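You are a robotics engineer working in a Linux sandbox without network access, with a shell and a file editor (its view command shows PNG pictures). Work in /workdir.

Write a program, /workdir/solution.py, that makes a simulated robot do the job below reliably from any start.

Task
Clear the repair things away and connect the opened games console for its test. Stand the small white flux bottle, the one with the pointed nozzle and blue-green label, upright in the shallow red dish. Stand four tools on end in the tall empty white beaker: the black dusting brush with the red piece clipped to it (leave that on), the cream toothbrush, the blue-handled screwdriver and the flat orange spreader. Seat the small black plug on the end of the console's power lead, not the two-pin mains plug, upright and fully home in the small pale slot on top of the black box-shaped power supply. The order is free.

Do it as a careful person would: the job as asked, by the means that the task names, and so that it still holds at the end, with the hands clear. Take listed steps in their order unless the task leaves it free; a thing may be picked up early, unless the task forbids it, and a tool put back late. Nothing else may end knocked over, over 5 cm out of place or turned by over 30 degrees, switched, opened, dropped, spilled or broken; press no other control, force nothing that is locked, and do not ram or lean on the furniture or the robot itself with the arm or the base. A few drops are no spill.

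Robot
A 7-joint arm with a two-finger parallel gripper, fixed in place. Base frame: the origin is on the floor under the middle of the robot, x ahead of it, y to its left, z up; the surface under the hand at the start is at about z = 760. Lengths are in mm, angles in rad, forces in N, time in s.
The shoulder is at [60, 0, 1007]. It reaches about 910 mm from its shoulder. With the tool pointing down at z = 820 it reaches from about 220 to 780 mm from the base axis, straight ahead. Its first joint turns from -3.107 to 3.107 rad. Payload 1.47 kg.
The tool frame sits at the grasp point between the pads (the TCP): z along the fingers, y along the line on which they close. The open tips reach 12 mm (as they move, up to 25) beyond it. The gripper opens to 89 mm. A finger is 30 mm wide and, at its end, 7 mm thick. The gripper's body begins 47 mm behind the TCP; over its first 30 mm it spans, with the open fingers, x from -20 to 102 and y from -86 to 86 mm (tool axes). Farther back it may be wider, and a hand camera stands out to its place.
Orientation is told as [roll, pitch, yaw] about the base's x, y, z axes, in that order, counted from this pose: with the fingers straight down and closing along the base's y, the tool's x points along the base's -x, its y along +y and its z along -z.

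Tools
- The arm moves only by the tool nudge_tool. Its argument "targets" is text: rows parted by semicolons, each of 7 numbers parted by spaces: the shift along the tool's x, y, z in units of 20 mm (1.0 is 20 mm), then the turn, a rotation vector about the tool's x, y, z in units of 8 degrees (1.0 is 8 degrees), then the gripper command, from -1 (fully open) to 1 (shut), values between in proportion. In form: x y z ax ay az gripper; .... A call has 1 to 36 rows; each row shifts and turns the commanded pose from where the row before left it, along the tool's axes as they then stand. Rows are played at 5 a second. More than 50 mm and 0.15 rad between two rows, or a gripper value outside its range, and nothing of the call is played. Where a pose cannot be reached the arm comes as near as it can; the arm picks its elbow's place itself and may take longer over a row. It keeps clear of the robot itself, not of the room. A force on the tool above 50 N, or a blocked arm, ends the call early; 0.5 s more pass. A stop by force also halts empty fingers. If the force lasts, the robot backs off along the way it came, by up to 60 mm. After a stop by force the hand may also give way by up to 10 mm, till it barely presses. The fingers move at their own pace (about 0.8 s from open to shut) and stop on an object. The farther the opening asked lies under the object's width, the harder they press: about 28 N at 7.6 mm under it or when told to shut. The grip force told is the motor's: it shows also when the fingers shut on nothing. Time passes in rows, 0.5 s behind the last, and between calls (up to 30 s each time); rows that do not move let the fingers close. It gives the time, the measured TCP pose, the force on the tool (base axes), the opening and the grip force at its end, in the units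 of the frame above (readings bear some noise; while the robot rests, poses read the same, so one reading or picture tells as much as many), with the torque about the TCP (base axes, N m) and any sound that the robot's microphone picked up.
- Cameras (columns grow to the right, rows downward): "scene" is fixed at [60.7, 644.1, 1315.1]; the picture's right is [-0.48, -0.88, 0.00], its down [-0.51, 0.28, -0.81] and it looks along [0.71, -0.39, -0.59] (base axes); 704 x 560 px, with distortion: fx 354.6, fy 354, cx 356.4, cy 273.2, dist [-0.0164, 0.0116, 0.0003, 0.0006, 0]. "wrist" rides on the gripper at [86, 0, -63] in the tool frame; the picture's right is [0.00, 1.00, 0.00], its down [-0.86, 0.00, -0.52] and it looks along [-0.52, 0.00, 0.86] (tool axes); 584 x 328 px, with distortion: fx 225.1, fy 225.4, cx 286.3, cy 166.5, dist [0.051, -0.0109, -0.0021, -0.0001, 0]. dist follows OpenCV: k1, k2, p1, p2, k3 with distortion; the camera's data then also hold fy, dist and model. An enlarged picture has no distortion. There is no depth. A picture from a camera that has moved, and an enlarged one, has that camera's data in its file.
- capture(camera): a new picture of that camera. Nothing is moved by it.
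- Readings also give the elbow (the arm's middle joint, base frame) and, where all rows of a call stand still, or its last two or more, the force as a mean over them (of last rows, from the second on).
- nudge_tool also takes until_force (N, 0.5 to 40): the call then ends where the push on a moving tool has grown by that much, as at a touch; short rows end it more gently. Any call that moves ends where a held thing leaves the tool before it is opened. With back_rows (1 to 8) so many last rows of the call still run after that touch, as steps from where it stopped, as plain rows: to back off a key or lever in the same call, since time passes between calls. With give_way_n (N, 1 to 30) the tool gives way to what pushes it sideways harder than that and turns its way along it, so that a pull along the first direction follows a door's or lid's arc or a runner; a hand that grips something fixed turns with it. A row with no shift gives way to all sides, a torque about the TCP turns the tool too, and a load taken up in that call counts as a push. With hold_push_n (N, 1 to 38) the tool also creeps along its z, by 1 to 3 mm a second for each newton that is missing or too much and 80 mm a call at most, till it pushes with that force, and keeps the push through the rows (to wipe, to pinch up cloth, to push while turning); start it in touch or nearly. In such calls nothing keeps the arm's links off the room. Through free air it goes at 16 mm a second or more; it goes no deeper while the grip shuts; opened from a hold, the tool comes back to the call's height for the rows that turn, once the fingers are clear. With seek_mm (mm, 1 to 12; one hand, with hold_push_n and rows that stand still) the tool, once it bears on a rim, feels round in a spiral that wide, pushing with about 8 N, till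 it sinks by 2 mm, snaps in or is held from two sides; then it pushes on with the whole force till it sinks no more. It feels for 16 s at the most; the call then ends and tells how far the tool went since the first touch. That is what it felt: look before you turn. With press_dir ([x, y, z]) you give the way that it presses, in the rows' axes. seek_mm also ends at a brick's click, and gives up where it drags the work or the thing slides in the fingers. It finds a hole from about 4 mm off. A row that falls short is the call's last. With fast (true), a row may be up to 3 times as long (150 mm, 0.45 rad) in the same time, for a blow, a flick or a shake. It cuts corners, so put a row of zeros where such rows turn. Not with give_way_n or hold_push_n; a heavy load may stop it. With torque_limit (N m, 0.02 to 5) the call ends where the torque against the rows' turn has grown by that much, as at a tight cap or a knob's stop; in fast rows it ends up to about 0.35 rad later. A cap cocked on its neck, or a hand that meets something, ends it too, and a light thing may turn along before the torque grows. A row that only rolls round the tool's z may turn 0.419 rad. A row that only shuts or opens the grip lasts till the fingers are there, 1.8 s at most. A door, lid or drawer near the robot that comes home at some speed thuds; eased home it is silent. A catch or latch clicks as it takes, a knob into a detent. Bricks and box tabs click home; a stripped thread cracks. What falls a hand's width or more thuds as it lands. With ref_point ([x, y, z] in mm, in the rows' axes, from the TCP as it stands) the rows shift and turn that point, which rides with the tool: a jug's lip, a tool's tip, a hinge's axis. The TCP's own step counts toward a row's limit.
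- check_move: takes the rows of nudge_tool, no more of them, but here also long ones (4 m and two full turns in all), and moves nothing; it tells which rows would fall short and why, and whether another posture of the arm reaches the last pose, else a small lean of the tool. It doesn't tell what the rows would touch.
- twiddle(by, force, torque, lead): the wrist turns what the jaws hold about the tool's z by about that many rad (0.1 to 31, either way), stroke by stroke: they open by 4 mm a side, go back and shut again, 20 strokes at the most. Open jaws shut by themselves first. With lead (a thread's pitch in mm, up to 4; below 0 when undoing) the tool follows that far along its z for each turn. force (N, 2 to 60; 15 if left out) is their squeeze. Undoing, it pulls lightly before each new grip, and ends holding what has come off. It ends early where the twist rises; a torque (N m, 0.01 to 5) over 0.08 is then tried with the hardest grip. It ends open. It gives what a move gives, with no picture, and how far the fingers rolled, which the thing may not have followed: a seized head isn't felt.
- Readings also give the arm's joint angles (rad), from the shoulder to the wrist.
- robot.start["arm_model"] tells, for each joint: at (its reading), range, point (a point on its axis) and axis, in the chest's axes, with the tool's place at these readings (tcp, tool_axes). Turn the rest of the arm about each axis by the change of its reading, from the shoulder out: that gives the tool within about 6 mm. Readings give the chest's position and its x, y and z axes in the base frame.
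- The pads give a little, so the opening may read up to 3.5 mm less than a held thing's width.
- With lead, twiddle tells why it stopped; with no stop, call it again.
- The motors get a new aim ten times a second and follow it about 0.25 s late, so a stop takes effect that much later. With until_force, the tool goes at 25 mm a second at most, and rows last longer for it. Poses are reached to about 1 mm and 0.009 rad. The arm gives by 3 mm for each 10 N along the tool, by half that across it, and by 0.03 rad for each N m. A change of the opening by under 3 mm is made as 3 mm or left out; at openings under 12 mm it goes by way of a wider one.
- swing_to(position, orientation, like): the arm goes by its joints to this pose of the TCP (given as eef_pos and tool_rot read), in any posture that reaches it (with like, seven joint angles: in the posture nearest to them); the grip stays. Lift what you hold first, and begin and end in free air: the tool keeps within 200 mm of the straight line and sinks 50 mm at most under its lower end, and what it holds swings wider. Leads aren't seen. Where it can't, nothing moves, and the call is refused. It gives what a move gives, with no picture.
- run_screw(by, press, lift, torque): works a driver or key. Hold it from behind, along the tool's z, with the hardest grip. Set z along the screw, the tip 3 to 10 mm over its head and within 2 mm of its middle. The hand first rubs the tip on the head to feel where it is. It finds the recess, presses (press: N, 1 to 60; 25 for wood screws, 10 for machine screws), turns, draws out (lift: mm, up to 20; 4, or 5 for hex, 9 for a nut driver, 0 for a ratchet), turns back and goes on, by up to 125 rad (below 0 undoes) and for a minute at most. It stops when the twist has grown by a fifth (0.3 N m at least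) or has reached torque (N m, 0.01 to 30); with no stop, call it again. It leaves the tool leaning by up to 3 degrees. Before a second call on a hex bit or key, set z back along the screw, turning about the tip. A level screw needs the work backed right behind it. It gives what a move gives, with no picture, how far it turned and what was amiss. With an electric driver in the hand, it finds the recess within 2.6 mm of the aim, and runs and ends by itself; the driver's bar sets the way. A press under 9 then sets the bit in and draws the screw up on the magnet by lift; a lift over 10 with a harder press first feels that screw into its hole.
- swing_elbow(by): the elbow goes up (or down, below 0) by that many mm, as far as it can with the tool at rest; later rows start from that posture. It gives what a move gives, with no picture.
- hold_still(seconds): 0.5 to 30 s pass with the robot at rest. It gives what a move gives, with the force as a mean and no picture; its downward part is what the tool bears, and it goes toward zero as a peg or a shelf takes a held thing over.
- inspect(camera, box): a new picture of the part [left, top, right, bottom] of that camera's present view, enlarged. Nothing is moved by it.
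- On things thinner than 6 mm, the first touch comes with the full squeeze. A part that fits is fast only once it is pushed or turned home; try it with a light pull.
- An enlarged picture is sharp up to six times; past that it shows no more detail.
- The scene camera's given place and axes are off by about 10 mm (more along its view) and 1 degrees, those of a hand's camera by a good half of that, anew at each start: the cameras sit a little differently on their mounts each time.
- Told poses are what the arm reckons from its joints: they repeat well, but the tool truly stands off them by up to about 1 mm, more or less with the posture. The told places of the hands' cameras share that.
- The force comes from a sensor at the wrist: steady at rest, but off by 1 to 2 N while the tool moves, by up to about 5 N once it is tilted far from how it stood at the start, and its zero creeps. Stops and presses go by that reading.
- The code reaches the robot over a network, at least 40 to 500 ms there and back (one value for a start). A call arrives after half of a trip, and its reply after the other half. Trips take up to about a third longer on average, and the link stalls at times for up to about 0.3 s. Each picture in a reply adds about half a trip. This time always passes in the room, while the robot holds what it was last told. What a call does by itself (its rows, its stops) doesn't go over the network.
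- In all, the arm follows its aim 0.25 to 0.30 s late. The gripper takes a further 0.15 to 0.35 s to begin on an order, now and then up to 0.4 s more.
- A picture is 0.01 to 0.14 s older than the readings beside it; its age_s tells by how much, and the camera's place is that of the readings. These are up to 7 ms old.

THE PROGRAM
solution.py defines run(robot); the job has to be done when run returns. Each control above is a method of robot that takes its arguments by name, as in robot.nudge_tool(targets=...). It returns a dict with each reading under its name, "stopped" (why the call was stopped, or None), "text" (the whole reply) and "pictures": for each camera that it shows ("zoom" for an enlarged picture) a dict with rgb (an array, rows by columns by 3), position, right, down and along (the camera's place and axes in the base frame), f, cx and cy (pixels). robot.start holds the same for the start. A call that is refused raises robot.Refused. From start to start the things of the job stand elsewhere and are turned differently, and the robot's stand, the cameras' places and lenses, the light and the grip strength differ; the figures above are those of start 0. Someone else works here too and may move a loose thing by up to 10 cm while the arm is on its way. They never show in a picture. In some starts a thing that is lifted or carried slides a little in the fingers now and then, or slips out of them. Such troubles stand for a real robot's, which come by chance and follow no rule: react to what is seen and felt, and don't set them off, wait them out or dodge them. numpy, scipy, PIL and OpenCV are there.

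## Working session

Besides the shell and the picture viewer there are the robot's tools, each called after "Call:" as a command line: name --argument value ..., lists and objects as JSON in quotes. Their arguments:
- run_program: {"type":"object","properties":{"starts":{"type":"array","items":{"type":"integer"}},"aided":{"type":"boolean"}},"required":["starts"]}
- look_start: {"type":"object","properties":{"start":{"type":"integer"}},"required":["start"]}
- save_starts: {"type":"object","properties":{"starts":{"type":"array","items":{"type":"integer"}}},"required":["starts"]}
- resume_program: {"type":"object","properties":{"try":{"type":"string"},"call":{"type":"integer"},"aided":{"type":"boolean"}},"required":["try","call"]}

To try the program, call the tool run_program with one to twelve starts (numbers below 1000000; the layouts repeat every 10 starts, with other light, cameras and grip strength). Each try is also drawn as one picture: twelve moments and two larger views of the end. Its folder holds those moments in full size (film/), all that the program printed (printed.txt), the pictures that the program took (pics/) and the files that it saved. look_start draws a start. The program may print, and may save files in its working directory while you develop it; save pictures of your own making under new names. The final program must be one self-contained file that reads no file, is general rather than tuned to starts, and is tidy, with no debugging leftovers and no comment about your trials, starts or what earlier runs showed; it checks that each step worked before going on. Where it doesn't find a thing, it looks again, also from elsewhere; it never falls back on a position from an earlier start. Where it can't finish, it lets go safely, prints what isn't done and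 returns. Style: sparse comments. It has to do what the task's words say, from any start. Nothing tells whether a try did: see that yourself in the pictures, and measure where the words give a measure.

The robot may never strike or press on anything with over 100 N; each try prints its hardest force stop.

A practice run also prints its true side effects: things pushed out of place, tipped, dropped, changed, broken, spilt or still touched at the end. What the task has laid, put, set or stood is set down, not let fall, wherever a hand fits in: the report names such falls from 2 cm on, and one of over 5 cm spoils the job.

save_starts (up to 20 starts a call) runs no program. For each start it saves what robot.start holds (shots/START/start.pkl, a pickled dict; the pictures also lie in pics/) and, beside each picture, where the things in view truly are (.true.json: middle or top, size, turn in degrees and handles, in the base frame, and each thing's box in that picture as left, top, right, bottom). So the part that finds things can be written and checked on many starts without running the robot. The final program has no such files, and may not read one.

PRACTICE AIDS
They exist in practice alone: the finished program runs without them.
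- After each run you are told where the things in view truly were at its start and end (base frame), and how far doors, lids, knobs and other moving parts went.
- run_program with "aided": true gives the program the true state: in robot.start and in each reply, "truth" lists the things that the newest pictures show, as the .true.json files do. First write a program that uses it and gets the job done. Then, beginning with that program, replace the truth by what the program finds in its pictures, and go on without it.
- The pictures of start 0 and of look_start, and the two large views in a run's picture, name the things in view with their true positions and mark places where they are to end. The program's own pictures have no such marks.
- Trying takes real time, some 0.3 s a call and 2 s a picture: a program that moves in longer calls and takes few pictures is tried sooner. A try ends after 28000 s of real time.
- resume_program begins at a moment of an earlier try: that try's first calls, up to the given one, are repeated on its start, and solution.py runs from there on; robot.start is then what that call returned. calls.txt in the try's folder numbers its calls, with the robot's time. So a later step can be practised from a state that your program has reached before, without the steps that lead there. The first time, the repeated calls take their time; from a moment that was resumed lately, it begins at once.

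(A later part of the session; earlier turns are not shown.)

```bash
cd /workdir; cat dev/src/22_bench.py dev/src/24_arm.py
```

```text
# ---------------------------------------------------------------- room on the bench

class Bench:
    """Where the things of the job are, where the hand last touched them, and how high everything else stands."""
    CELL = 8.
    CORNER = np.array([120., -500., TABLE + CELL / 2])
    SIZE = (112, 182, 28)
    LEVELS = (np.arange(SIZE[2]) + 1) * CELL
    LOW_CLUTTER = 90.

    def __init__(self):
        self.things, self.touched = {}, {}
        self.heights = np.zeros(self.SIZE[:2])
        self.inset = np.zeros(self.SIZE[:2])
        self.beaker_top = BEAKER_HEIGHT
        self.field = np.full(self.SIZE, 200.)
        self.hollow = None
        self.contents = np.zeros((0, 3))

    def carve(self, views):
        """Space is free wherever a camera sees the wood through it. Only pale things can be tall."""
        grid = self._grid()
        wood, solid, pale = np.zeros((3, *self.SIZE), np.float32)
        for view in views:
            known = view.cover([corners for seen in self.things.values() for corners in seen.solids()])
            view.maps['bare'] = cv2.erode(np.nan_to_num(view.colour('wood')), np.ones((3, 3)))
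            view.maps['clutter'] = view.colour('other') * (1 - cv2.dilate(known, np.ones((9, 9))))
            wood += view.sample('bare', grid) > .6
            clutter = view.sample('clutter', grid) > .5
            solid += clutter
            pale += clutter & (view.sample('pale', grid) > .5)
        filled = np.cumprod(wood == 0, axis=2) * (solid >= 2)
        filled *= (self.LEVELS <= self.LOW_CLUTTER) | (pale >= .75 * solid)
        heights = (filled * self.LEVELS).max(2) * (self.inset > self.CELL)
        self.heights = np.maximum(ndimage.grey_opening(heights, 2), np.minimum(heights, self.CELL))

    def _grid(self):
        return self.CORNER + np.moveaxis(np.indices(self.SIZE), 0, -1) * self.CELL

    def outline(self, views):
        """The bench top is the hull of the large patches of its wood."""
        level = self._grid()[:, :, 0]
        bare = mean_seen(np.array([view.sample('bench', level) for view in views]), 0) > .45
        patches, _ = ndimage.label(ndimage.binary_opening(bare, np.ones((4, 4))))
        cells = np.argwhere((patches > 0) & (np.bincount(patches.ravel())[patches] > 120))
        top = np.zeros(self.SIZE[:2], np.uint8)
        if len(cells) > 3:
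            cv2.fillConvexPoly(top, cv2.convexHull(cells[:, ::-1].astype(np.int32)), 1)
        self.inset = (ndimage.distance_transform_edt(top) - ndimage.distance_transform_edt(1 - top)) * self.CELL

    def regard(self, but=None, open_beaker=False):
        """Prepare distances to everything but the thing being handled."""
        heights = self.heights.copy()
        self.hollow = self.things[BEAKER].place if open_beaker else None
        for shape, seen in self.things.items():
            if shape is not but and not (shape is BEAKER and open_beaker):
                for corners in seen.solids():
                    cells = np.round((corners - self.CORNER)[:, 1::-1] / self.CELL).astype(np.int32)
                    top = self.beaker_top if shape is BEAKER else corners[:, 2].max() - TABLE
                    part = cv2.fillConvexPoly(np.zeros_like(heights), cv2.convexHull(cells), float(top))
                    heights = np.maximum(heights, part)
        if but in self.things and self.things[but].tumbled:
            heights = self._lowered(heights, self.things[but].balls())
        free = self.LEVELS - self.CELL / 2 > heights[..., None]
        self.field = ndimage.distance_transform_edt(free, self.CELL) - self.CELL / 2

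    def _lowered(self, heights, balls):
        """What a thing lies on must not keep the fingers from it."""
        gaps, nearest = cKDTree(balls[:, :2]).query(self._grid()[:, :, 0, :2])
        lift = np.maximum(balls[:, 2] - balls[:, 3] - TABLE, 0)[nearest] * (gaps < balls[nearest, 3] + 35)
        return np.clip(lift - 10, heights - lift, heights)

    def _lookup(self, values, points):
        cells = np.moveaxis((points - self.CORNER) / self.CELL, -1, 0)
        return ndimage.map_coordinates(values, cells[:values.ndim], order=1, mode='nearest')

    def distance(self, points):
        beyond = np.maximum(points[..., 2] - TABLE - self.SIZE[2] * self.CELL, 0)
        distance = self._lookup(self.field, points) + .8 * beyond
        if self.hollow is not None:
            off = points - self.hollow
            wall = np.hypot(np.hypot(off[..., 0], off[..., 1]) - BEAKER_RADIUS + 1.5,
                            np.maximum(off[..., 2] - BEAKER_HEIGHT + 1.5, 0))
            distance = np.minimum(distance, wall - 1.5)
            near = np.hypot(off[..., 0], off[..., 1]) < BEAKER_RADIUS + 20
            if len(self.contents):
                distance[near] = np.minimum(distance[near], cKDTree(self.contents).query(off[near])[0] + 1)
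        return distance

    def from_edge(self, points):
        """How far inside the bench top's edge these points lie."""
        return self._lookup(self.inset, points)


# ---------------------------------------------------------------- arm

class Chain:
    """Kinematics of the arm for many postures at once, from the model that the robot tells."""

    def __init__(self, start):
        model, chest = start['arm_model'], np.array(start['chest axes'], float)
        self.at = np.array(model['at'])
        self.low, self.high = np.array(model['range']).T + [[.07], [-.07]]
        self.low[3] = .45
        self.points = np.array(model['point']) @ chest + start['chest position']
        self.axes = unit(np.array(model['axis']) @ chest)
        self.tcp = np.array(model['tcp']) @ chest + start['chest position']
        self.tool = Rotation.from_matrix((np.array(model['tool_axes']) @ chest).T).as_matrix()

    def forward(self, q):
        """TCP, tool axes, and a point on each joint's axis with its direction."""
        q = np.atleast_2d(q) - self.at
        rot, shift = np.tile(np.eye(3), (len(q), 1, 1)), np.zeros((len(q), 3))
        points, axes = np.empty((2, len(q), 7, 3))
        for j in range(7):
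            points[:, j], axes[:, j] = rot @ self.points[j] + shift, rot @ self.axes[j]
            cross, angle = np.cross(np.eye(3), self.axes[j]), q[:, j, None, None]
            rot = rot @ (np.eye(3) + np.sin(angle) * cross + (1 - np.cos(angle)) * (cross @ cross))
            shift = points[:, j] - rot @ self.points[j]
        return rot @ self.tcp + shift, rot @ self.tool, points, axes

    def seed(self, p, axes, flipped):
        """Rough elbow-up postures, with the wrist bent one way or the other."""
        wrist = p - 247 * axes[:, :, 2] - SHOULDER
        radius = np.hypot(wrist[:, 0], wrist[:, 1])
        q = np.zeros((len(p), 7))
        q[:, 0] = np.arctan2(wrist[:, 1], wrist[:, 0])
        q[:, 1] = np.interp(radius, [150, 400, 600, 720], [-.6, .1, .7, 1.2]) - wrist[:, 2] / 900
        q[:, 3] = np.interp(radius, [150, 400, 600, 720], [2.6, 1.8, 1.2, .6])
        q[:, 5] = np.pi / 2
        _, tool, _, joint_axes = self.forward(q)
        across, forearm, fingers = tool[:, :, 2], joint_axes[:, 4], axes[:, :, 2]
        q[:, 4] = np.arctan2((np.cross(across, fingers) * forearm).sum(1), (across * fingers).sum(1))
        q[:, 5] = np.arccos(np.clip((forearm * fingers).sum(1), -1, 1))
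        if flipped:
            q[:, 4], q[:, 5] = wrap(q[:, 4] + np.pi), -q[:, 5]
        rest = self.forward(q)[1].transpose(0, 2, 1) @ axes
        q[:, 6] = np.arctan2(rest[:, 1, 0] - rest[:, 0, 1], rest[:, 0, 0] + rest[:, 1, 1])
        return np.clip(q, self.low, self.high)

    def solve(self, p, axes, q, rounds=28):
        """Postures near q for these poses, as near as they can be reached, and whether they are."""
        for i in range(rounds):
            tcp, tool, points, joint_axes = self.forward(q)
            twist = Rotation.from_matrix(axes @ tool.transpose(0, 2, 1)).as_rotvec()
            error = np.hstack([(p - tcp) / 300, twist])
            jacobian = np.concatenate([np.cross(joint_axes, tcp[:, None] - points) / 300, joint_axes], 2)
            pull = -q * [0, 0, .3, 0, 0, 0, 0] * (i < rounds - 8)
            left = error - np.einsum('nji,nj->ni', jacobian, pull)
            damping = (5e-4 + .1 * (error ** 2).sum(1))[:, None, None] * np.eye(6)
            weights = np.linalg.solve(jacobian.transpose(0, 2, 1) @ jacobian + damping, left[..., None])
            step = pull + (jacobian @ weights)[..., 0]
            q = np.clip(q + step / np.maximum(1, np.abs(step).max(1) / .35)[:, None], self.low, self.high)
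        return q, np.abs(error).max(1) < .004


HOPELESS = 12.
HAND_BALLS = np.array([(0, -25, -72, 27), (0, 25, -72, 27), (0, -20, -115, 36), (0, 20, -115, 36),
                       (0, 0, -160, 48), (0, 0, -205, 48), (0, 0, -247, 50), (-50, 0, -105, 27),
                       (86, -9, -63, 24), (86, 9, -63, 24), (58, 0, -100, 20)], float)


def finger_balls(gap):
    tip = tip_reach(gap)
    profile = ((11, 3.5, tip - 4, 4), (9, 5, tip - 13, 6), (7, 8, tip - 24, 8), (4, 12, tip - 42, 12), (0, 22, -45, 19))
    return np.array([(front * x, side * (gap / 2 + y), z, radius)
                     for x, y, z, radius in profile for front in (-1, 1) for side in (-1, 1)])


def to_segment(points, a, b):
    share = np.clip(((points - a) * (b - a)).sum(-1) / ((b - a) ** 2).sum(-1), 0, 1)
    return np.linalg.norm(points - a - share[..., None] * (b - a), axis=-1)


def placed(balls, p, axes):
    return p[:, None] + balls[:, :3] @ axes.transpose(0, 2, 1), balls[:, 3]


def tightness(room):
    return (9 * ramp(room, 24, -76)) ** 2


@dataclass(eq=False)
class Option:
    """A pose of the tool, and the offsets from it through which the tool comes there in straight lines."""
    p: np.ndarray
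    axes: np.ndarray
    way: tuple = ()
    cost: float = 0.
    note: object = None
    posture: np.ndarray = None


class Arm:
    def __init__(self, robot, bench):
        self.robot, self.bench = robot, bench
        self.chain = Chain(robot.start)
        self.lens = robot.start['pictures']['wrist']
        self.mount_error, self.white = np.zeros(6), None
        self.opening = OPEN
        self.load = self.grip = None
        self._read(robot.start)

    def _read(self, reply):
        if 'eef_pos' in reply:
            self.p = np.array(reply['eef_pos'], float)
            self.axes = Rotation.from_euler('xyz', reply['tool_rot']).as_matrix() @ TOOL_DOWN
            self.q = np.array(reply['joint angles'], float)
            self.gap = reply['finger_gap']
            self.force = np.array(reply['wrist_force'], float)

    def call(self, control, **arguments):
        try:
            reply = getattr(self.robot, control)(**arguments)
        except self.robot.Refused as refusal:
            raise Refusal(f'the robot refused {control}: {refusal}') from None
        self._read(reply)
        if self.load is not None:
            name = self.load.shape.name
            self.bench.touched[name] = self.carried().middle
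            if self.gap < self.grip.width / 3 or 'left the tool' in str(reply.get('stopped')):
                self.load = None
                raise Trouble(f'the {name} slipped out of the fingers')
        return reply

    def carried(self):
        return self.load.carried(self.p, self.axes)

    def _targets(self, rows):
        command = np.clip(1 - 2 * self.opening / OPEN, -1, 1)
        return '; '.join(' '.join(f'{value:.4f}' for value in (*row, command)) for row in rows)

    def _line(self, start, start_axes, p, axes, step):
        twist = Rotation.from_matrix(start_axes.T @ axes).as_rotvec()
        count = np.ceil(max(np.linalg.norm(p - start) / step, np.linalg.norm(twist) / .14))
        count = int(np.clip(count, 1, 36))
        return [(*((p - start) @ start_axes @ turn(twist * i / count) / count / 20), *(twist / count / (8 * DEG)))
                for i in range(count)]

    def can_reach(self, option):
        rows, start, start_axes = [], self.p, self.axes
        for offset in (*option.way[1:], 0):
            rows += self._line(start, start_axes, option.p + offset, option.axes, 25)
            start, start_axes = option.p + offset, option.axes
        return not self.call('check_move', targets=self._targets(rows)).get('would fall short')

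    def move(self, p, axes=None, step=25., force=None):
        """Go in a straight line, with `force` only as far as a touch."""
        rows = self._line(self.p, self.axes, p, self.axes if axes is None else axes, step)
        reply = self.call('nudge_tool', targets=self._targets(rows), **({'until_force': force} if force else {}))
        if reply['stopped'] and not force:
            raise Trouble(f'a move was stopped: {reply["stopped"]}')
        return reply

    def set_fingers(self, opening):
        self.opening = opening
        self.call('nudge_tool', targets=self._targets(np.zeros((2, 6))))

    def swing(self, q):
        p, axes = (value[0] for value in self.chain.forward(q)[:2])
        angles = Rotation.from_matrix(axes @ TOOL_DOWN).as_euler('xyz')
        reply = self.call('swing_to', position=p.tolist(), orientation=angles.tolist(), like=q.tolist())
        if reply['stopped']:
            raise Trouble(f'a swing was stopped: {reply["stopped"]}')

    def look(self, at=None, span=None):
        """A picture from the hand, enlarged to `span` mm around a place if a span is given."""
        if span is None:
            picture = self.call('capture', camera='wrist')['pictures']['wrist']
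        else:
            local = (at - self.p - self.axes @ CAMERA) @ self.axes @ CAMERA_AXES - self.mount_error[:3]
            size = np.array(self.lens['rgb'].shape[1::-1])
            half = size / 2 * np.clip(span / local[2] * self.lens['f'] / size[1], 1 / 6, 1)
            middle = local[:2] / local[2] * self.lens['f'] + [self.lens['cx'], self.lens['cy']]
            middle = np.clip(middle, half, size - half)
            frame = [int(value) for value in (*(middle - half), *(middle + half))]
            picture = self.call('inspect', camera='wrist', box=frame)['pictures']['zoom']
        view = View(picture, self.axes, self.white)
        view.correct(self.mount_error)
        fingers = finger_solids(self.gap, margin=4 if self.white is None else 1)
        view.hide([self.p + corners @ self.axes.T for corners in fingers])
        return view

    def _fine_balls(self, gap):
        return finger_balls(gap) if self.load is None else np.vstack([finger_balls(gap), self.load.balls()])

    def _beside(self, centres, radii):
        return (np.minimum(self.bench.distance(centres), centres[..., 2] - TABLE) - radii).min(1)

    def hand_room(self, p, axes, gap):
        """Least distance of the hand from anything. Fingers and load need less, so theirs counts threefold."""
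        centres, radii = placed(self._fine_balls(gap), p, axes)
        return np.minimum(3 * (self.bench.distance(centres) - radii).min(1), self._beside(*placed(HAND_BALLS, p, axes)))

    def arm_room(self, q, gap):
        """Least distance of the forearm from anything, and of the hand from the arm."""
        p, axes, joints, joint_axes = self.chain.forward(q)
        forearm = joints[:, 4, None] - joint_axes[:, 4, None] * np.array([0., 60, 130, 200, 270, 340])[:, None]
        centres, radii = placed(np.vstack([HAND_BALLS, self._fine_balls(gap)]), p, axes)
        own = np.minimum(to_segment(centres, at_height(SHOULDER, TABLE - 50), SHOULDER),
                         to_segment(centres, SHOULDER, joints[:, 3, None])) - 85
        return np.minimum((own - radii).min(1), self._beside(forearm, np.array([70, 75, 60, 55, 55, 60])))

    def _postures(self, points, axes, flipped, gap):
        """The first posture of each way through these points, and how awkward the way is."""
        q, reached = self.chain.solve(points[-1], axes, self.chain.seed(points[-1], axes, flipped))
        path = [q]
        for p in points[-2::-1]:
            q, fine = self.chain.solve(p, axes, q, 16)
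            reached &= fine
            path += list(np.linspace(path[-1], q, 4)[1:])
        path = np.array(path)
        room = self.arm_room(path.reshape(-1, 7), gap).reshape(len(path), -1).min(0)
        slack = np.minimum(path - self.chain.low, self.chain.high - path).min((0, 2))
        cost = (tightness(room) + 1.5 * ramp(slack, .25, 0) + ramp(path[..., 1].min(0), -.8, -1.2)
                + 12 * ramp(np.ptp(path, axis=0).max(1), .6, 1.8) ** 2 + 1.5 * ramp(np.abs(q[:, 4]), 1.9, 3)
                + .08 * np.abs(q - self.q).max(1))
        return q, np.where(reached, cost, np.inf)

    def rank(self, options, gap=None, batch=250):
        """The options that can be reached, with the cost of tight room and awkward postures added; best first."""
        if not options:
            return []
        gap = gap or self.gap
        axes = np.array([option.axes for option in options])
        points = np.array([[option.p + offset for offset in (*option.way, 0)] for option in options]).swapaxes(0, 1)
        samples = [points[0], *(p for a, b in zip(points, points[1:]) for p in np.linspace(a, b, 5)[1:])]
        costs = tightness(np.min([self.hand_room(p, axes, gap) for p in samples], 0)) + [o.cost for o in options]
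        order, ranked = np.argsort(costs), []
        for some in np.split(order, range(batch, len(order), batch)):
            if costs[some[0]] > min([HOPELESS] + [option.cost + .3 for option in ranked]):
                break
            for flipped in (False, True):
                postures, extra = self._postures(points[:, some], axes[some], flipped, gap)
                ranked += [replace(options[i], cost=cost, posture=q)
                           for i, q, cost in zip(some, postures, costs[some] + extra) if cost < HOPELESS]
        return sorted(ranked, key=lambda option: option.cost)

    def _route(self, goal, lift, straight):
        """Postures from here to the goal: up, across and down again."""
        (here, there), _, _, _ = self.chain.forward(np.array([self.q, goal]))
        count = int(np.ceil(max(np.abs(goal - self.q)[:6].max() / .8, abs(goal[6] - self.q[6]) / 1.6, .1)))
        q = np.linspace(self.q, goal, count + 1)
        p, axes, _, _ = self.chain.forward(q)
        line = np.linspace(here, there, count + 1)
        p = line if straight else np.column_stack([p[:, :2], line[:, 2]])
        if lift is not None:
            p[:, 2] = max(here[2], there[2]) + lift
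        stops = [self.q]
        for stop in [*self.chain.solve(p, axes, q, 8)[0], goal]:
            if np.abs(stop - stops[-1]).max() > .03:
                stops.append(stop)
        return np.array(stops if len(stops) > 1 else [self.q, goal])

    def _route_cost(self, stops):
        path = np.vstack([np.linspace(a, b, 14) for a, b in zip(stops, stops[1:])])
        p, axes, _, _ = self.chain.forward(path)
        room = np.min([self._beside(*placed(self._fine_balls(self.gap), p, axes)), self.hand_room(p, axes, self.gap),
                       self.arm_room(path, self.gap)], 0)
        wanted = np.minimum(*(np.linalg.norm(p - p[i], axis=1) / 5 + room[i] for i in (0, -1)))
        cost = np.maximum(np.minimum(wanted, 45) - 5 - room, 0).max() + len(stops)
        if self.load is not None:
            cost += np.maximum(50 - self.bench.from_edge(p + axes @ self.load.place), 0).max() / 8
        return cost

    def travel(self, goal):
        """Swing to a posture by the lowest route that has room, keeping a load over the bench."""
        refused = []
        for _ in range(4):
            routes = [(self._route(goal, lift, straight), (lift or 0) / 25)
                      for lift, straight in product((None, 0, 50, 100, 160), (True, False))]
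            costs = [self._route_cost(stops) + extra
                     + 12 * sum(np.abs(stops[1] - stop).max() < .08 for stop in refused) for stops, extra in routes]
            for stop in routes[np.argmin(costs)][0][1:]:
                try:
                    self.swing(stop)
                except Refusal:
                    refused.append(stop)
                    break
            else:
                return
        raise Refusal('the arm found no way')

    def approach(self, ranked):
        """Go to the start of the way of the best option from which the robot can go on."""
        failed = []
        for option in ranked:
            if len(failed) < 4 and all(np.abs(option.posture - posture).max() > .3 for posture in failed):
                with suppress(Refusal):
                    self.travel(option.posture)
                    if not option.way or self.can_reach(option):
                        return option
                failed.append(option.posture)
        raise Trouble('there is no clear way for the hand')
```

```bash
cd /workdir; cat dev/src/28_plans.py
```

```text
# ---------------------------------------------------------------- grips and goals

@dataclass(eq=False)
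class Grip:
    """Where the low corner of the finger tips goes on a thing, and which way along it the fingers lean.

    Angles are in degrees, the preferred one first. `foot` is the end that the thing is stood on, and `face` is how
    far the hand is rolled about the thing's length.
    """
    point: tuple
    width: float
    foot: tuple = None
    direction: float = 0.
    opening: float = 48.
    tilts: tuple = (45, 52, 38, 60, 30)
    skews: tuple = (0, -10, 10, -20, 20, -30, 30, -42, 42)
    rolls: tuple = (0,)
    face: float = 0.
    cost: float = 0.

    @property
    def corner(self):
        return np.array([-15, 0, tip_reach(self.width)])

    def hand(self, tilt, skew=0, roll=0):
        """The tool's axes in those of the thing."""
        return turn([self.face * DEG, 0, 0]) @ hand((self.direction + skew) * DEG, tilt * DEG, roll * DEG)


def middle_grips(width, *places):
    return [Grip((x - 12 * np.cos(direction * DEG), 0, 1.5), width, direction=direction, opening=max(48, 2 * width),
                 tilts=(10, 25, 0, 35, 45), cost=abs(x - places[0]) / 40) for x in places for direction in (0, 180)]


def all_round(grips, axis, step):
    """These grips from the faces of a thing that lie `step` degrees apart about an axis along it."""
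    return [replace(grip, face=face, point=axis + turn([face * DEG, 0, 0]) @ np.subtract(grip.point, axis))
            for face in range(0, 360, step) for grip in grips]


GRIPS = {
    SPREADER: [Grip((-50, 0, 1.5), 10.5, (62.5, 0, 1)), Grip((28, 0, 1.5), 10.5, (-62.5, 0, 4), 180, cost=2.5)],
    SCREWDRIVER: [Grip((-53, 0, 1.5), 15, (65.5, 0, 7.5))],
    TOOTHBRUSH: [Grip((-80, 0, 1.5), 14, (94, 0, 6)), Grip((66, 0, 1.5), 14, (-94, 0, 9), 180, cost=2.5)],
    BRUSH: all_round([Grip((-37, 0, 2), 67.5, (98, 0, 9.5), opening=81, tilts=(30, 36, 24, 42), skews=(0, -4, 4))],
                     (0, 0, 9.5), 180),
    BOTTLE: [Grip((0, 0, 38), 33, opening=70, tilts=(38, 46, 54), skews=tuple(range(0, 360, 15)))],
    FALLEN_BOTTLE: all_round([Grip((-14, 0, 3), 33, opening=70, tilts=(55, 62, 48, 40), skews=(0, -8, 8, -16, 16))],
                             (0, 0, 17.5), 20),
    PLUG: [Grip((24, 0, 6), 11, direction=180, opening=32, tilts=(0,), skews=(0, -10, 10),
                rolls=(0, -5, 5, -9, 9, -13, 13, -18, 18))],
}
TURNING_GRIPS = {
    SPREADER: middle_grips(10.5, -10, -35, 15),
    SCREWDRIVER: middle_grips(15, -25, -45, -8),
    TOOTHBRUSH: middle_grips(14, 15, 45),
    BRUSH: all_round(middle_grips(15, 40, 55), (0, 8, 9), 15),
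    FALLEN_BOTTLE: middle_grips(33, 10),
}


def grasp(seen, grip, tilt, skew, roll):
    axes, point = seen.axes @ grip.hand(tilt, skew, roll), seen.point(grip.point)
    slope = abs(axes[2, 1])
    point[2] = max(point[2], TABLE + 1.5 + slope * (grip.opening / 2 + 7))
    cost = grip.cost + abs(tilt - grip.tilts[0]) / 15 + (slope / .207) ** 2 + (not seen.shape.round) * (skew / 22) ** 2
    return Option(point - axes @ grip.corner, axes, (60 * (UP - axes[:, 2]),), cost, (seen, grip, tilt, skew, roll))


def grasps(seen, grips):
    return [grasp(seen, grip, *angles) for grip in grips if (seen.axes @ grip.hand(grip.tilts[0]))[2, 2] < -.2
            for angles in product(grip.tilts, grip.skews, grip.rolls)]


def gripped(shape, grip, tilt):
    """A thing in the axes of the tool, once the pads have squared it up."""
    axes = grip.hand(tilt).T
    return Sighting(shape, grip.corner - axes @ grip.point, axes)


@dataclass(eq=False)
class Goal:
    """A pose for the load relative to what takes it, the way in to it, and the height left under it."""
    place: np.ndarray
    axes: np.ndarray
    entry: np.ndarray
    cost: float = 0.
    drop: float = 0.
    side: float = 0.

    def option(self, load, origin):
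        axes = self.axes @ load.axes.T
        return Option(origin + self.place - axes @ load.place, axes, (self.entry,), self.cost, self)


def leaning(grip, foot, top, spin, drop, cost, side, straight_down=False):
    """A tool on its end in the beaker, from `foot` on the floor to `top` at the rim, held from the side `spin`."""
    along = unit(top - foot + (BEAKER_HEIGHT - BEAKER_FLOOR) * UP)
    axes = turn_between(UP, along) @ hand(spin, -np.pi / 2) @ grip.hand(0).T
    place = foot + BEAKER_FLOOR * UP + drop * along - axes @ grip.foot
    return Goal(place, axes, (158 - drop) * (UP if straight_down else along), cost + (drop / 16) ** 2, drop, side)


AROUND = np.arange(0, 360, 15) * DEG


def beaker_goals(shape, grip, side):
    """The short tools lean to one side, the brush takes the middle and the toothbrush what is left.

    A tool that sags in the fingers points away from the hand, so it gets room on that side.
    """
    goals = []
    if shape is BRUSH:
        for spin, lean, across, shift, drop in product(AROUND, (11, 3, 19), (0, 9), (2, -3), (15, 19, 25)):
            cost = abs(lean - 11) / 20 + abs(shift - 2) / 7 + across / 15
            foot, top = turn(UP * spin) @ [shift + lean, across, 0], shift * heading(spin)
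            goals.append(leaning(grip, foot, top, spin, drop, cost, spin + np.pi, straight_down=True))
    elif shape is TOOTHBRUSH:
        for way, spin, (foot, top) in product(AROUND, AROUND[::2], ((16, 28), (24, 30), (8, 20))):
            cost = abs(top - foot - 12) / 20 + 2 * ramp(apart(top * heading(way), 22 * heading(spin)), 28, 46)
            goals.append(leaning(grip, foot * heading(way), top * heading(way), spin, 0, cost, side))
    else:
        for way, half, swerve, (foot, top), drop in product(AROUND, (-1, 1), (0, -.4, .4, -.8, .8),
                                                            ((4, 22), (-4, 16)), (0, 7, 15)):
            cost = 3 * np.sin(way - side) ** 2 + .5 * np.sin((way - side) / 2) ** 2 + abs(swerve) + (4 - foot) / 10
            ends = np.array([[foot, 11 * half, 0], [top, 14 * half, 0]]) @ turn(UP * way).T
            goals.append(leaning(grip, *ends, way + .3 * half + np.pi + swerve, drop, cost, way))
    return goals


def crowding(goal, balls, others):
    """How much a tool on its way to a goal presses on those already there. Low down they give way easily."""
    centres = goal.place + balls[:, :3] @ goal.axes.T + np.array([0, .15, .3])[:, None, None] * goal.entry
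    room = np.minimum(others.query(centres, distance_upper_bound=20)[0], 20) - balls[:, 3]
    return np.where(centres[..., 2] > 100, 9 * ramp(room, 8, -4) ** 2, 2 * ramp(room, 2, -8)).max()


def dish_goals():
    return [Goal(DISH_FLOOR * UP, turn(UP * spin), 60 * UP) for spin in AROUND]
```

```bash
cd /workdir; head -c 29000 dev/src/30_job.py
```

```text
# ---------------------------------------------------------------- the job

# Azimuth, radius and height of the camera, the side it looks from and the tilt of the hand.
SURVEY = ((77, 430, 1130, 25, 20), (64, 700, 1120, -20, 38), (40, 400, 1170, -70, 31), (28, 690, 1160, 40, 31),
          (2, 680, 1150, -45, 25), (-3, 380, 1170, 70, 31), (-36, 520, 1150, 0, 10))
TOOLS = {SPREADER: 'orange', SCREWDRIVER: 'blue', BRUSH: 'red', TOOTHBRUSH: 'cream'}
STEP_OF = {DISH: BOTTLE, FALLEN_BOTTLE: BOTTLE, SUPPLY: PLUG}
ORDER = (SPREADER, SCREWDRIVER, BRUSH, PLUG, BOTTLE, TOOTHBRUSH)


def differ(a, b, distance, angle):
    return np.linalg.norm(a.p - b.p) > distance or Rotation.from_matrix(a.axes.T @ b.axes).magnitude() > angle


def avoiding(options, failed):
    return [replace(option, cost=option.cost + sum(not differ(option, other, 10, .18) for other in failed))
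            for option in options]


class Job:
    def __init__(self, robot):
        self.bench = Bench()
        self.things = self.bench.things
        self.arm = Arm(robot, self.bench)
        self.done, self.stowed = set(), set()
        self.surveys = 0
        self.side = None
        self.crowd = np.zeros((0, 3))

    # looking

    def look_over(self):
        """Pictures of the whole bench, each time from somewhat different places."""
        arm, views = self.arm, []
        self.bench.regard()
        if arm.load is None:
            arm.set_fingers(OPEN)
        for azimuth, radius, height, side, tilt in SURVEY[::-1 if arm.p[1] < 0 else 1]:
            azimuth = (azimuth + (0, 6, -4)[self.surveys % 3]) * DEG
            camera = at_height(SHOULDER + radius * heading(azimuth), height)
            poses = [(hand(azimuth + (side + swerve) * DEG, tilt * DEG), abs(swerve)) for swerve in (0, -20, 20)]
            with suppress(Trouble):
                arm.approach(arm.rank([Option(camera - axes @ CAMERA, axes, cost=cost / 10) for axes, cost in poses]))
                views.append(arm.look())
        self.surveys += 1
        if len(views) < 4:
            raise Trouble('the hand could not look over the bench')
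        if arm.white is None:
            arm.mount_error = camera_error(views)
            arm.white = np.median([view.white for view in views], 0)
        return views

    def survey(self):
        bench, views = self.bench, self.look_over()
        bench.outline(views)
        for shape in (BEAKER, DISH, SUPPLY, BOTTLE, FALLEN_BOTTLE, *TOOLS):
            if STEP_OF.get(shape, shape) not in self.done:
                starts = guesses(Sighting(shape, TABLE * UP, np.eye(3)), views, (150, -500), (1020, 950), 20)
                starts = [start for start in starts if bench.from_edge(start.place[None]) > 0]
                was = self.things.get(shape)
                seen = best_of(starts[:12], views, was)
                if seen is None and shape in self.stowed:
                    self.done.add(shape)
                elif seen or was:
                    self.things[shape] = seen or replace(was, score=0)
        bench.carve(views)
        for shape in (FALLEN_BOTTLE, *TOOLS):
            if shape.name in bench.touched and STEP_OF.get(shape, shape) not in self.done:
                self.search(shape, views)
        if BOTTLE in self.things and FALLEN_BOTTLE in self.things:
            del self.things[min(BOTTLE, FALLEN_BOTTLE, key=lambda shape: self.things[shape].score)]
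        bench.carve(views)

    def search(self, shape, views):
        """A thing that has been handled may lie anyhow. What fits better than a flat one is seen from three sides."""
        flat = [seen.score for seen in self.things.values() if seen.shape.name == shape.name and not seen.tumbled]
        found = [seen for seen in tumbles(shape, views, self.bench.touched[shape.name])
                 if seen.score > max([.25, *flat]) + .07
                 and apart(seen.middle, self.known(BEAKER).place) > BEAKER_RADIUS]
        while found:
            first = found[0]
            close = [self.look_down(first.middle, 240, 200, unit(heading(first.yaw + side) - 2 * UP))
                     for side in (-1.3, 0, 1.3)]
            here = [seen for seen in found if apart(seen.middle, first.middle) < 50]
            best = max((settle(seen, close, (3, 1.5)) for seen in here), key=lambda seen: seen.score)
            if best.score > .4:
                self.things[shape] = best
                return
            found = [seen for seen in found if seen not in here]

    def holds(self, shape):
        return self.arm.load is not None and self.arm.load.shape is shape

    def known(self, shape):
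        if shape not in self.things:
            raise Trouble(f'the {shape.name} was not found')
        return self.things[shape]

    def look_down(self, place, distance, span=None, sight=-UP):
        """A picture of a place from nearly above it, past the fingers and what they hold."""
        arm = self.arm
        self.bench.regard()
        if arm.load is None and arm.opening < OPEN:
            arm.set_fingers(OPEN)
        ray = CAMERA_AXES @ unit(np.array([0, -.1, 1] if arm.load is None else [.4, -.2, 1]))
        options = []
        for azimuth, tilt in product(AROUND, (0, 25, 35, 45, 55)):
            axes = hand(azimuth, tilt * DEG)
            slant = (axes @ arm.load.axes)[2, 2] if self.holds(BOTTLE) else axes @ ray @ sight
            options.append(Option(place - axes @ (CAMERA + distance * ray), axes, cost=-20 * slant))
        least = min(option.cost for option in options)
        arm.approach(arm.rank([replace(option, cost=option.cost - least) for option in options]))
        view = arm.look(place, span)
        if arm.load is not None:
            self.measure_load(view)
            view.hide(arm.carried().solids())
        return view

    def locate(self, shape, view):
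        """Find a thing again near where it was, and if this picture does not show it, look from higher up."""
        was = self.known(shape)
        seen = find_near(was, view, 50 if shape is PLUG else 130)
        if seen is None and shape is not PLUG:
            view = self.look_down(was.place, 400)
            seen = find_near(was, view, 170)
        if seen is None:
            if shape in GRIPS:
                del self.things[shape]
            raise Trouble(f'the {shape.name} is not where it was')
        rim = rim_centre(view, seen.place + BEAKER_HEIGHT * UP) if shape is BEAKER else None
        self.things[shape] = seen if rim is None else replace(seen, place=at_height(rim, TABLE))
        return self.things[shape]

    def locate_socket_and_plug(self):
        """The lead holds the plug towards the console, either on top of the supply or on the bench beside it."""
        supply = self.known(SUPPLY)
        view = self.look_down(supply.point(SOCKET), 260, 230)
        socket = ring_centre(view, supply.point(SOCKET), 9)
        if socket is None:
            raise Trouble('the socket was not found')
        self.things[SUPPLY] = supply = replace(supply, place=supply.place + socket - supply.point(SOCKET))
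        view.hide([corners for shape, seen in self.things.items() if shape in TOOLS for corners in seen.solids()])
        upright = turn(UP * (supply.yaw + np.pi / 2))
        for middle, within in ((supply.point(SOCKET - [10, 0, 0]), 42), (at_height(socket, TABLE), 150)):
            plug = find_near(Sighting(PLUG, middle, upright), view, within)
            if plug is not None and plug.axes[:, 0] @ upright[:, 0] > .4:
                self.things[PLUG] = plug
                return socket, upright
        raise Trouble('the plug was not found')

    def measure_load(self, view):
        """Correct the way that a tool points in the fingers."""
        arm = self.arm
        told = arm.carried()
        if told.shape in TOOLS:
            seen = refine(told, [view], (3, 1.5, .7), told.axes.T[1:2], told.axes.T[2:], arm.grip.point)
            if seen.score > .3:
                arm.load = seen.held(arm.p, arm.axes)

    def check_beaker(self):
        """The tools that stand in the beaker. Also notes where they take up room."""
        for _ in range(2):
            was = self.known(BEAKER).place
            view = self.look_down(was + BEAKER_HEIGHT * UP, 240)
            if apart(self.locate(BEAKER, view).place, was) < 20:
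                break
        grid = np.mgrid[-48:49:3, -48:49:3, 48:136:6].reshape(3, -1).T.astype(float)
        radius = np.hypot(grid[:, 0], grid[:, 1])
        shown = {shape: (view.sample(colour, self.things[BEAKER].place + grid) > .5) & (radius < BEAKER_RADIUS)
                 for shape, colour in TOOLS.items()}
        inside = {shape for shape, cells in shown.items()
                  if cells[grid[:, 2] > 125].mean() > (.04 if shape is BRUSH else .003)}
        self.crowd = grid[(shown[SPREADER] | shown[SCREWDRIVER]) & (grid[:, 2] < 66 + 1.6 * radius)]
        self.bench.contents = grid[shown[BRUSH] & (grid[:, 2] > 100) & (BRUSH in inside)]
        self.bench.beaker_top = BEAKER_HEIGHT + (65 if TOOTHBRUSH in inside | self.stowed else 8)
        return inside - set(self.things)

    def check_dish(self):
        middle = self.known(DISH).place + DISH_FLOOR * UP
        view = self.look_down(middle, 330)
        bottle = refine(Sighting(BOTTLE, middle, np.eye(3)), [view], (3, 1.5, .8))
        view.hide(bottle.solids())
        dish = refine(self.things[DISH], [view], (3, 1.5, .8))
        both_show = bottle.score > BOTTLE.least and dish.score > DISH.least
        return {BOTTLE} if both_show and apart(bottle.place, dish.place) < 15 else set()

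    def check_socket(self):
        supply = self.known(SUPPLY)
        socket = supply.point(SOCKET)
        view = self.look_down(socket, 200, 80)
        top = barrel_centre(view, socket + BARREL_LENGTH * UP, -supply.axes[:, 1])
        return {PLUG} if ring_centre(view, socket, 6) is None and top is not None and apart(top, socket) < 6 else set()

    def review(self, shapes):
        """Look which of these things are where the job wants them."""
        self.done -= shapes
        for group, check in (({PLUG}, self.check_socket), ({BOTTLE}, self.check_dish), ({*TOOLS}, self.check_beaker)):
            if group & shapes:
                with self.caution():
                    self.done |= check() & shapes

    # handling

    def feel_down(self, p, back, slow=14.):
        """Go to `p` against the direction `back`, slowly at the end, and ease off from a touch."""
        arm = self.arm
        touched = (arm.p - p) @ back > slow + 2 and arm.move(p + slow * back, step=5, force=3.5)['stopped']
        touched = touched or arm.move(p, step=2, force=2.5)['stopped']
        if touched:
            arm.move(arm.p + 1.5 * back)
        return bool(touched)

    def close_on(self, option):
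        """Go down on a thing and grip it. True if it is in the fingers as planned."""
        arm, (seen, grip, tilt) = self.arm, option.note[:3]
        self.bench.touched[seen.shape.name] = seen.middle
        arm.move(option.p + option.way[0] * .55, option.axes, force=6 if seen.tumbled else None)
        self.feel_down(option.p, unit(option.way[0]))
        if np.linalg.norm(arm.p - option.p) > 5:
            return False
        short = (option.p - arm.p) @ arm.axes * [1, 0, 1]
        arm.set_fingers(0)
        if abs(arm.gap - grip.width) > 6:
            return False
        load = gripped(seen.shape, grip, tilt)
        load = replace(load, place=load.place + short)
        if seen.shape in TOOLS:
            view = arm.look()
            squared = load.carried(arm.p, arm.axes)
            held = max((refine(start, [view], (3, 1.5, .7), squared.axes.T[1:2], pivot=grip.point)
                        for start in (squared, seen)), key=lambda sighting: sighting.score)
            rival = find_near(held, view, 130)
            if rival is not None and rival.score > held.score + .05 and apart(rival.place, held.place) > 12:
                return False
            if grip.foot is not None and held.score < .3:
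                return False
            load = held.held(arm.p, arm.axes)
        arm.load, arm.grip = load, grip
        return True

    def pick(self, shape, grips):
        """Take a thing up. Gives the pose in which the fingers closed on it."""
        arm, missed = self.arm, []
        for _ in range(6):
            self.bench.regard(but=shape)
            ranked = arm.rank(avoiding(grasps(self.known(shape), grips), missed), grips[0].opening)
            arm.set_fingers(grips[0].opening)
            planned = arm.approach(ranked)
            hover, span = arm.p, 110 if shape is PLUG else None
            seen = self.locate(shape, arm.look(self.things[shape].place, span))
            option = grasp(seen, *planned.note[1:])
            if differ(option, planned, 14, 10 * DEG) or np.linalg.norm(arm.p - hover) > 5:
                continue
            if self.close_on(option):
                del self.things[shape]
                arm.move(arm.p + (TABLE + 62 - seen.place[2]) * UP if shape is PLUG else arm.p + option.way[0])
                return option
            missed.append(option)
            arm.set_fingers(grips[0].opening)
            arm.move(option.p + option.way[0])
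            self.locate(shape, arm.look(seen.place, span))
        raise Trouble(f'the fingers could not take the {shape.name}')

    def bring(self, container, goals, failed=()):
        """Carry the load to just over a container, looking at it again on the way."""
        arm, was = self.arm, self.known(container)
        view = self.look_down(at_height(was.place, was.solids()[0][:, 2].max()), 270)
        origin = self.locate(container, view).place
        self.bench.regard(but=container, open_beaker=container is BEAKER)
        options = avoiding([goal.option(arm.load, origin) for goal in goals], failed)
        return arm.approach(arm.rank(options, arm.grip.width + 10))

    def let_go(self, clearance=14.):
        arm = self.arm
        arm.load = None
        arm.set_fingers(min(arm.gap + clearance, OPEN))
        arm.move(arm.p - 45 * arm.axes[:, 2] + 10 * UP, step=10)
        arm.move(arm.p + 40 * UP)

    def put_down(self):
        """Lay the load on a free patch of the bench where it is easy to take again."""
        arm, bench, shape = self.arm, self.bench, self.arm.load.shape
        bench.regard()
        grip, spots = GRIPS[shape][0], []
        for radius, azimuth, swerve in product(range(300, 661, 45), np.arange(-60, 85, 6) * DEG, (0, -.6, .6)):
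            place = at_height(SHOULDER + radius * heading(azimuth), TABLE)
            seen = Sighting(shape, place, turn(UP * (azimuth + swerve)))
            balls = seen.balls()
            room = np.minimum(bench.distance(balls[:, :3]), bench.from_edge(balls[:, :3]) - 40) - balls[:, 3]
            if room.min() > 15:
                cost = apart(place, arm.p) / 250 + 2 * ramp(room.min(), 60, 15) + abs(swerve)
                spots.append(replace(grasp(seen, grip, grip.tilts[0], 0, 0), cost=cost))
        # The hand rolls only so far. From there a thing that stood on its edge sinks flat by itself.
        upright_hand = -arm.grip.face * DEG
        flat = np.pi * round(upright_hand / np.pi)
        held, rest = lying(shape, np.clip(flat, upright_hand - .5, upright_hand + .5)), lying(shape, flat)
        laid = [(held.carried(spot.note[0].place - TABLE * UP, spot.note[0].axes), spot.cost)
                for spot in arm.rank(spots, grip.opening, batch=len(spots))]
        options = [Goal(seen.place, seen.axes, 60 * UP, cost).option(arm.load, 0) for seen, cost in laid]
        option = arm.approach(arm.rank(options, arm.grip.opening))
        self.feel_down(option.p - 6 * UP, UP, 24)
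        self.things[shape] = rest.carried(at_height(option.note.place, 0), option.note.axes @ held.axes.T)
        self.let_go(22)

    def turn_if_awkward(self, shape):
        """Lay a thing down elsewhere first if the hand cannot take it well by its end."""
        self.bench.regard(but=shape)
        ranked = (self.arm.rank(grasps(self.known(shape), grips), grips[0].opening)
                  for grips in (GRIPS[shape], TURNING_GRIPS[shape]))
        direct, turning = (options[0].cost if options else HOPELESS for options in ranked)
        if direct > max(3.5, turning + 1.5):
            self.pick(shape, TURNING_GRIPS[shape])
            self.put_down()

    def brush_side(self):
        """The side of the beaker that faces away from the hand when it brings the brush."""
        arm, grip = self.arm, GRIPS[BRUSH][0]
        load, origin = gripped(BRUSH, grip, grip.tilts[0]), self.known(BEAKER).place
        self.bench.regard(open_beaker=True)
        ranked = arm.rank([goal.option(load, origin) for goal in beaker_goals(BRUSH, grip, 0)], grip.width + 10)
        return ranked[0].note.side if ranked else 0.

    def rim_in_place(self):
        view = self.arm.look()
        view.hide(self.arm.carried().solids())
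        expected = self.things[BEAKER].place + BEAKER_HEIGHT * UP
        rim = rim_centre(view, expected)
        return rim is not None and apart(rim, expected) < 10

    def insert(self, option):
        """Lower a tool into the beaker, a little to one side if it meets something. True once it is down."""
        arm, along, drop = self.arm, unit(option.way[0]), option.note.drop
        back, across = unit(at_height(-option.axes[:, 2], 0)), option.axes[:, 1]
        for shift in np.array([(0, 0), (0, 3), (0, -3), (5, 0), (-4, 0), (-2, 5), (-2, -5)]) @ [back, across]:
            end = option.p + shift
            height = (arm.p - end) @ along
            if shift.any():
                arm.move(end + (height + 4) * along, step=2, force=3.5)
            if height > 65:
                if self.feel_down(end + 60 * along, along, 70):
                    continue
                if not self.rim_in_place():
                    return False
            self.feel_down(end - (drop == 0) * 3 * along, along, 40)
            if (arm.p - end) @ along + drop < 30:
                return True
        return False

    def push_plug(self, seat, axes):
        """Push the plug down at this pose of the tool. True if it snaps in, or stands a light pull."""
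        arm = self.arm
        arm.move(seat + 8 * UP, axes, 5)
        hanging = arm.force[2]
        touch = arm.move(seat - 8 * UP, axes, 1.5, 3)
        push = arm.move(at_height(seat, arm.p[2] - 22), step=2, force=20)
        if any('snap' in str(reply.get('heard')) for reply in (touch, push)):
            return True
        arm.move(arm.p + 3 * UP, step=.8)
        return arm.force[2] < hanging - 2

    # steps

    def stand_tool(self, shape):
        arm, failed = self.arm, []
        self.stowed.discard(shape)
        if self.side is None:
            self.side = self.brush_side()
        self.turn_if_awkward(shape)
        self.pick(shape, GRIPS[shape])
        goals = beaker_goals(shape, arm.grip, self.side)
        if len(self.crowd):
            balls, others = shape.balls(), cKDTree(self.crowd)
            goals = [replace(goal, cost=goal.cost + crowding(goal, balls, others)) for goal in goals]
        for _ in range(2):
            option = self.bring(BEAKER, goals, failed)
            if self.insert(option):
                self.side = option.note.side
                self.stowed.add(shape)
                return self.let_go()
            failed.append(option)
            arm.move(option.p + option.way[0], step=8)
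        raise Trouble(f'the {shape.name} does not go down into the beaker')

    def stand_bottle(self):
        arm = self.arm
        if FALLEN_BOTTLE in self.things:
            self.turn_if_awkward(FALLEN_BOTTLE)
            self.pick(FALLEN_BOTTLE, GRIPS[FALLEN_BOTTLE])
            arm.load = ON_ITS_SIDE.carried(arm.load.place, arm.load.axes)
        else:
            self.pick(BOTTLE, GRIPS[BOTTLE])
        # An early touch may be the dish's rim, so it only counts after a second look at the dish.
        for early in (10, 28, 28):
            option = self.bring(DISH, dish_goals())
            if self.feel_down(option.p - 10 * UP, UP, 36) and arm.p[2] - option.p[2] < early:
                self.things[BOTTLE] = Sighting(BOTTLE, self.things[DISH].place + DISH_FLOOR * UP, np.eye(3))
                return self.let_go(22)
            arm.move(option.p + option.way[0])
        raise Trouble('the flux bottle does not come down on the floor of the dish')

    def seat_plug(self):
        arm = self.arm
        socket, upright = self.locate_socket_and_plug()
        taken = self.pick(PLUG, GRIPS[PLUG])
        axes = upright @ arm.load.axes.T
        barrel = expected = arm.load.point(BARREL_END)
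        for offset in ((-.5, 0), (-.5, 0), (1.5, 0), (-2.5, 0), (0, 2), (0, -2), (3.5, 0), (-4, 0)):
            arm.move(socket + upright @ [9, 0, 12] - axes @ barrel, axes, 10)
            view = arm.look(socket, 60)
            ring = ring_centre(view, socket, 7)
            end = barrel_centre(view, arm.p + arm.axes @ expected, -upright[:, 0])
            if ring is None:
                break
            if end is not None:
                barrel = (end - arm.p) @ arm.axes
            if self.push_plug(ring + upright @ [*offset, 0] - axes @ barrel, axes):
                self.things[PLUG] = Sighting(PLUG, socket - BARREL_END, upright)
                return self.let_go(20)
            fingers_in_the_way = arm.p[2] - socket[2] < tip_reach(arm.gap) + 4
            arm.move(arm.p + 6 * UP, step=3, force=8)
            if fingers_in_the_way:
                break
        arm.move(at_height(taken.p, arm.p[2] + 5), taken.axes, 10, 12)
        raise Trouble('the plug does not go home')

    def free_hand(self):
        """Set down what the hand holds and take the hand out of the way."""
        arm = self.arm
        if arm.load is not None and not self.holds(PLUG):
            with suppress(Trouble):
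                self.put_down()
        with suppress(Trouble):
            if arm.load is not None:
                arm.move(at_height(arm.p, TABLE + 20), step=8, force=6 if self.holds(PLUG) else 3)
                self.let_go()
        with suppress(Trouble):
            if arm.p[2] < TABLE + 220:
                arm.move(arm.p - 30 * arm.axes[:, 2] + 70 * UP, step=10, force=8)

    @contextmanager
    def caution(self):
        try:
            yield
        except Trouble as trouble:
            print(f'Trouble: {trouble}.')
            self.free_hand()

    def work_on(self, shape, survey_first):
        step = {BOTTLE: self.stand_bottle, PLUG: self.seat_plug}.get(shape, lambda: self.stand_tool(shape))
        for attempt in range(4):
            with self.caution():
                if survey_first or attempt:
                    self.survey()
                if shape in self.done:
                    return
                step()
            self.review({shape})
            if shape in self.done:
                return

    def run(self):
        for _ in range(2):
            fresh = False
            for shape in ORDER:
                if shape not in self.done:
                    self.work_on(shape, not fresh)
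                    fresh = shape in self.done
            self.review(self.done & {PLUG, BOTTLE})
            if len(self.done) == len(ORDER):
                break
        left = [shape.name for shape in ORDER if shape not in self.done]
        print(f'Not done: {", ".join(left)}.' if left else 'All done.')


def run(robot):
    Job(robot).run()
```

```bash
cd /workdir; tail -c +29001 dev/src/30_job.py
```

```text
(no output)
```

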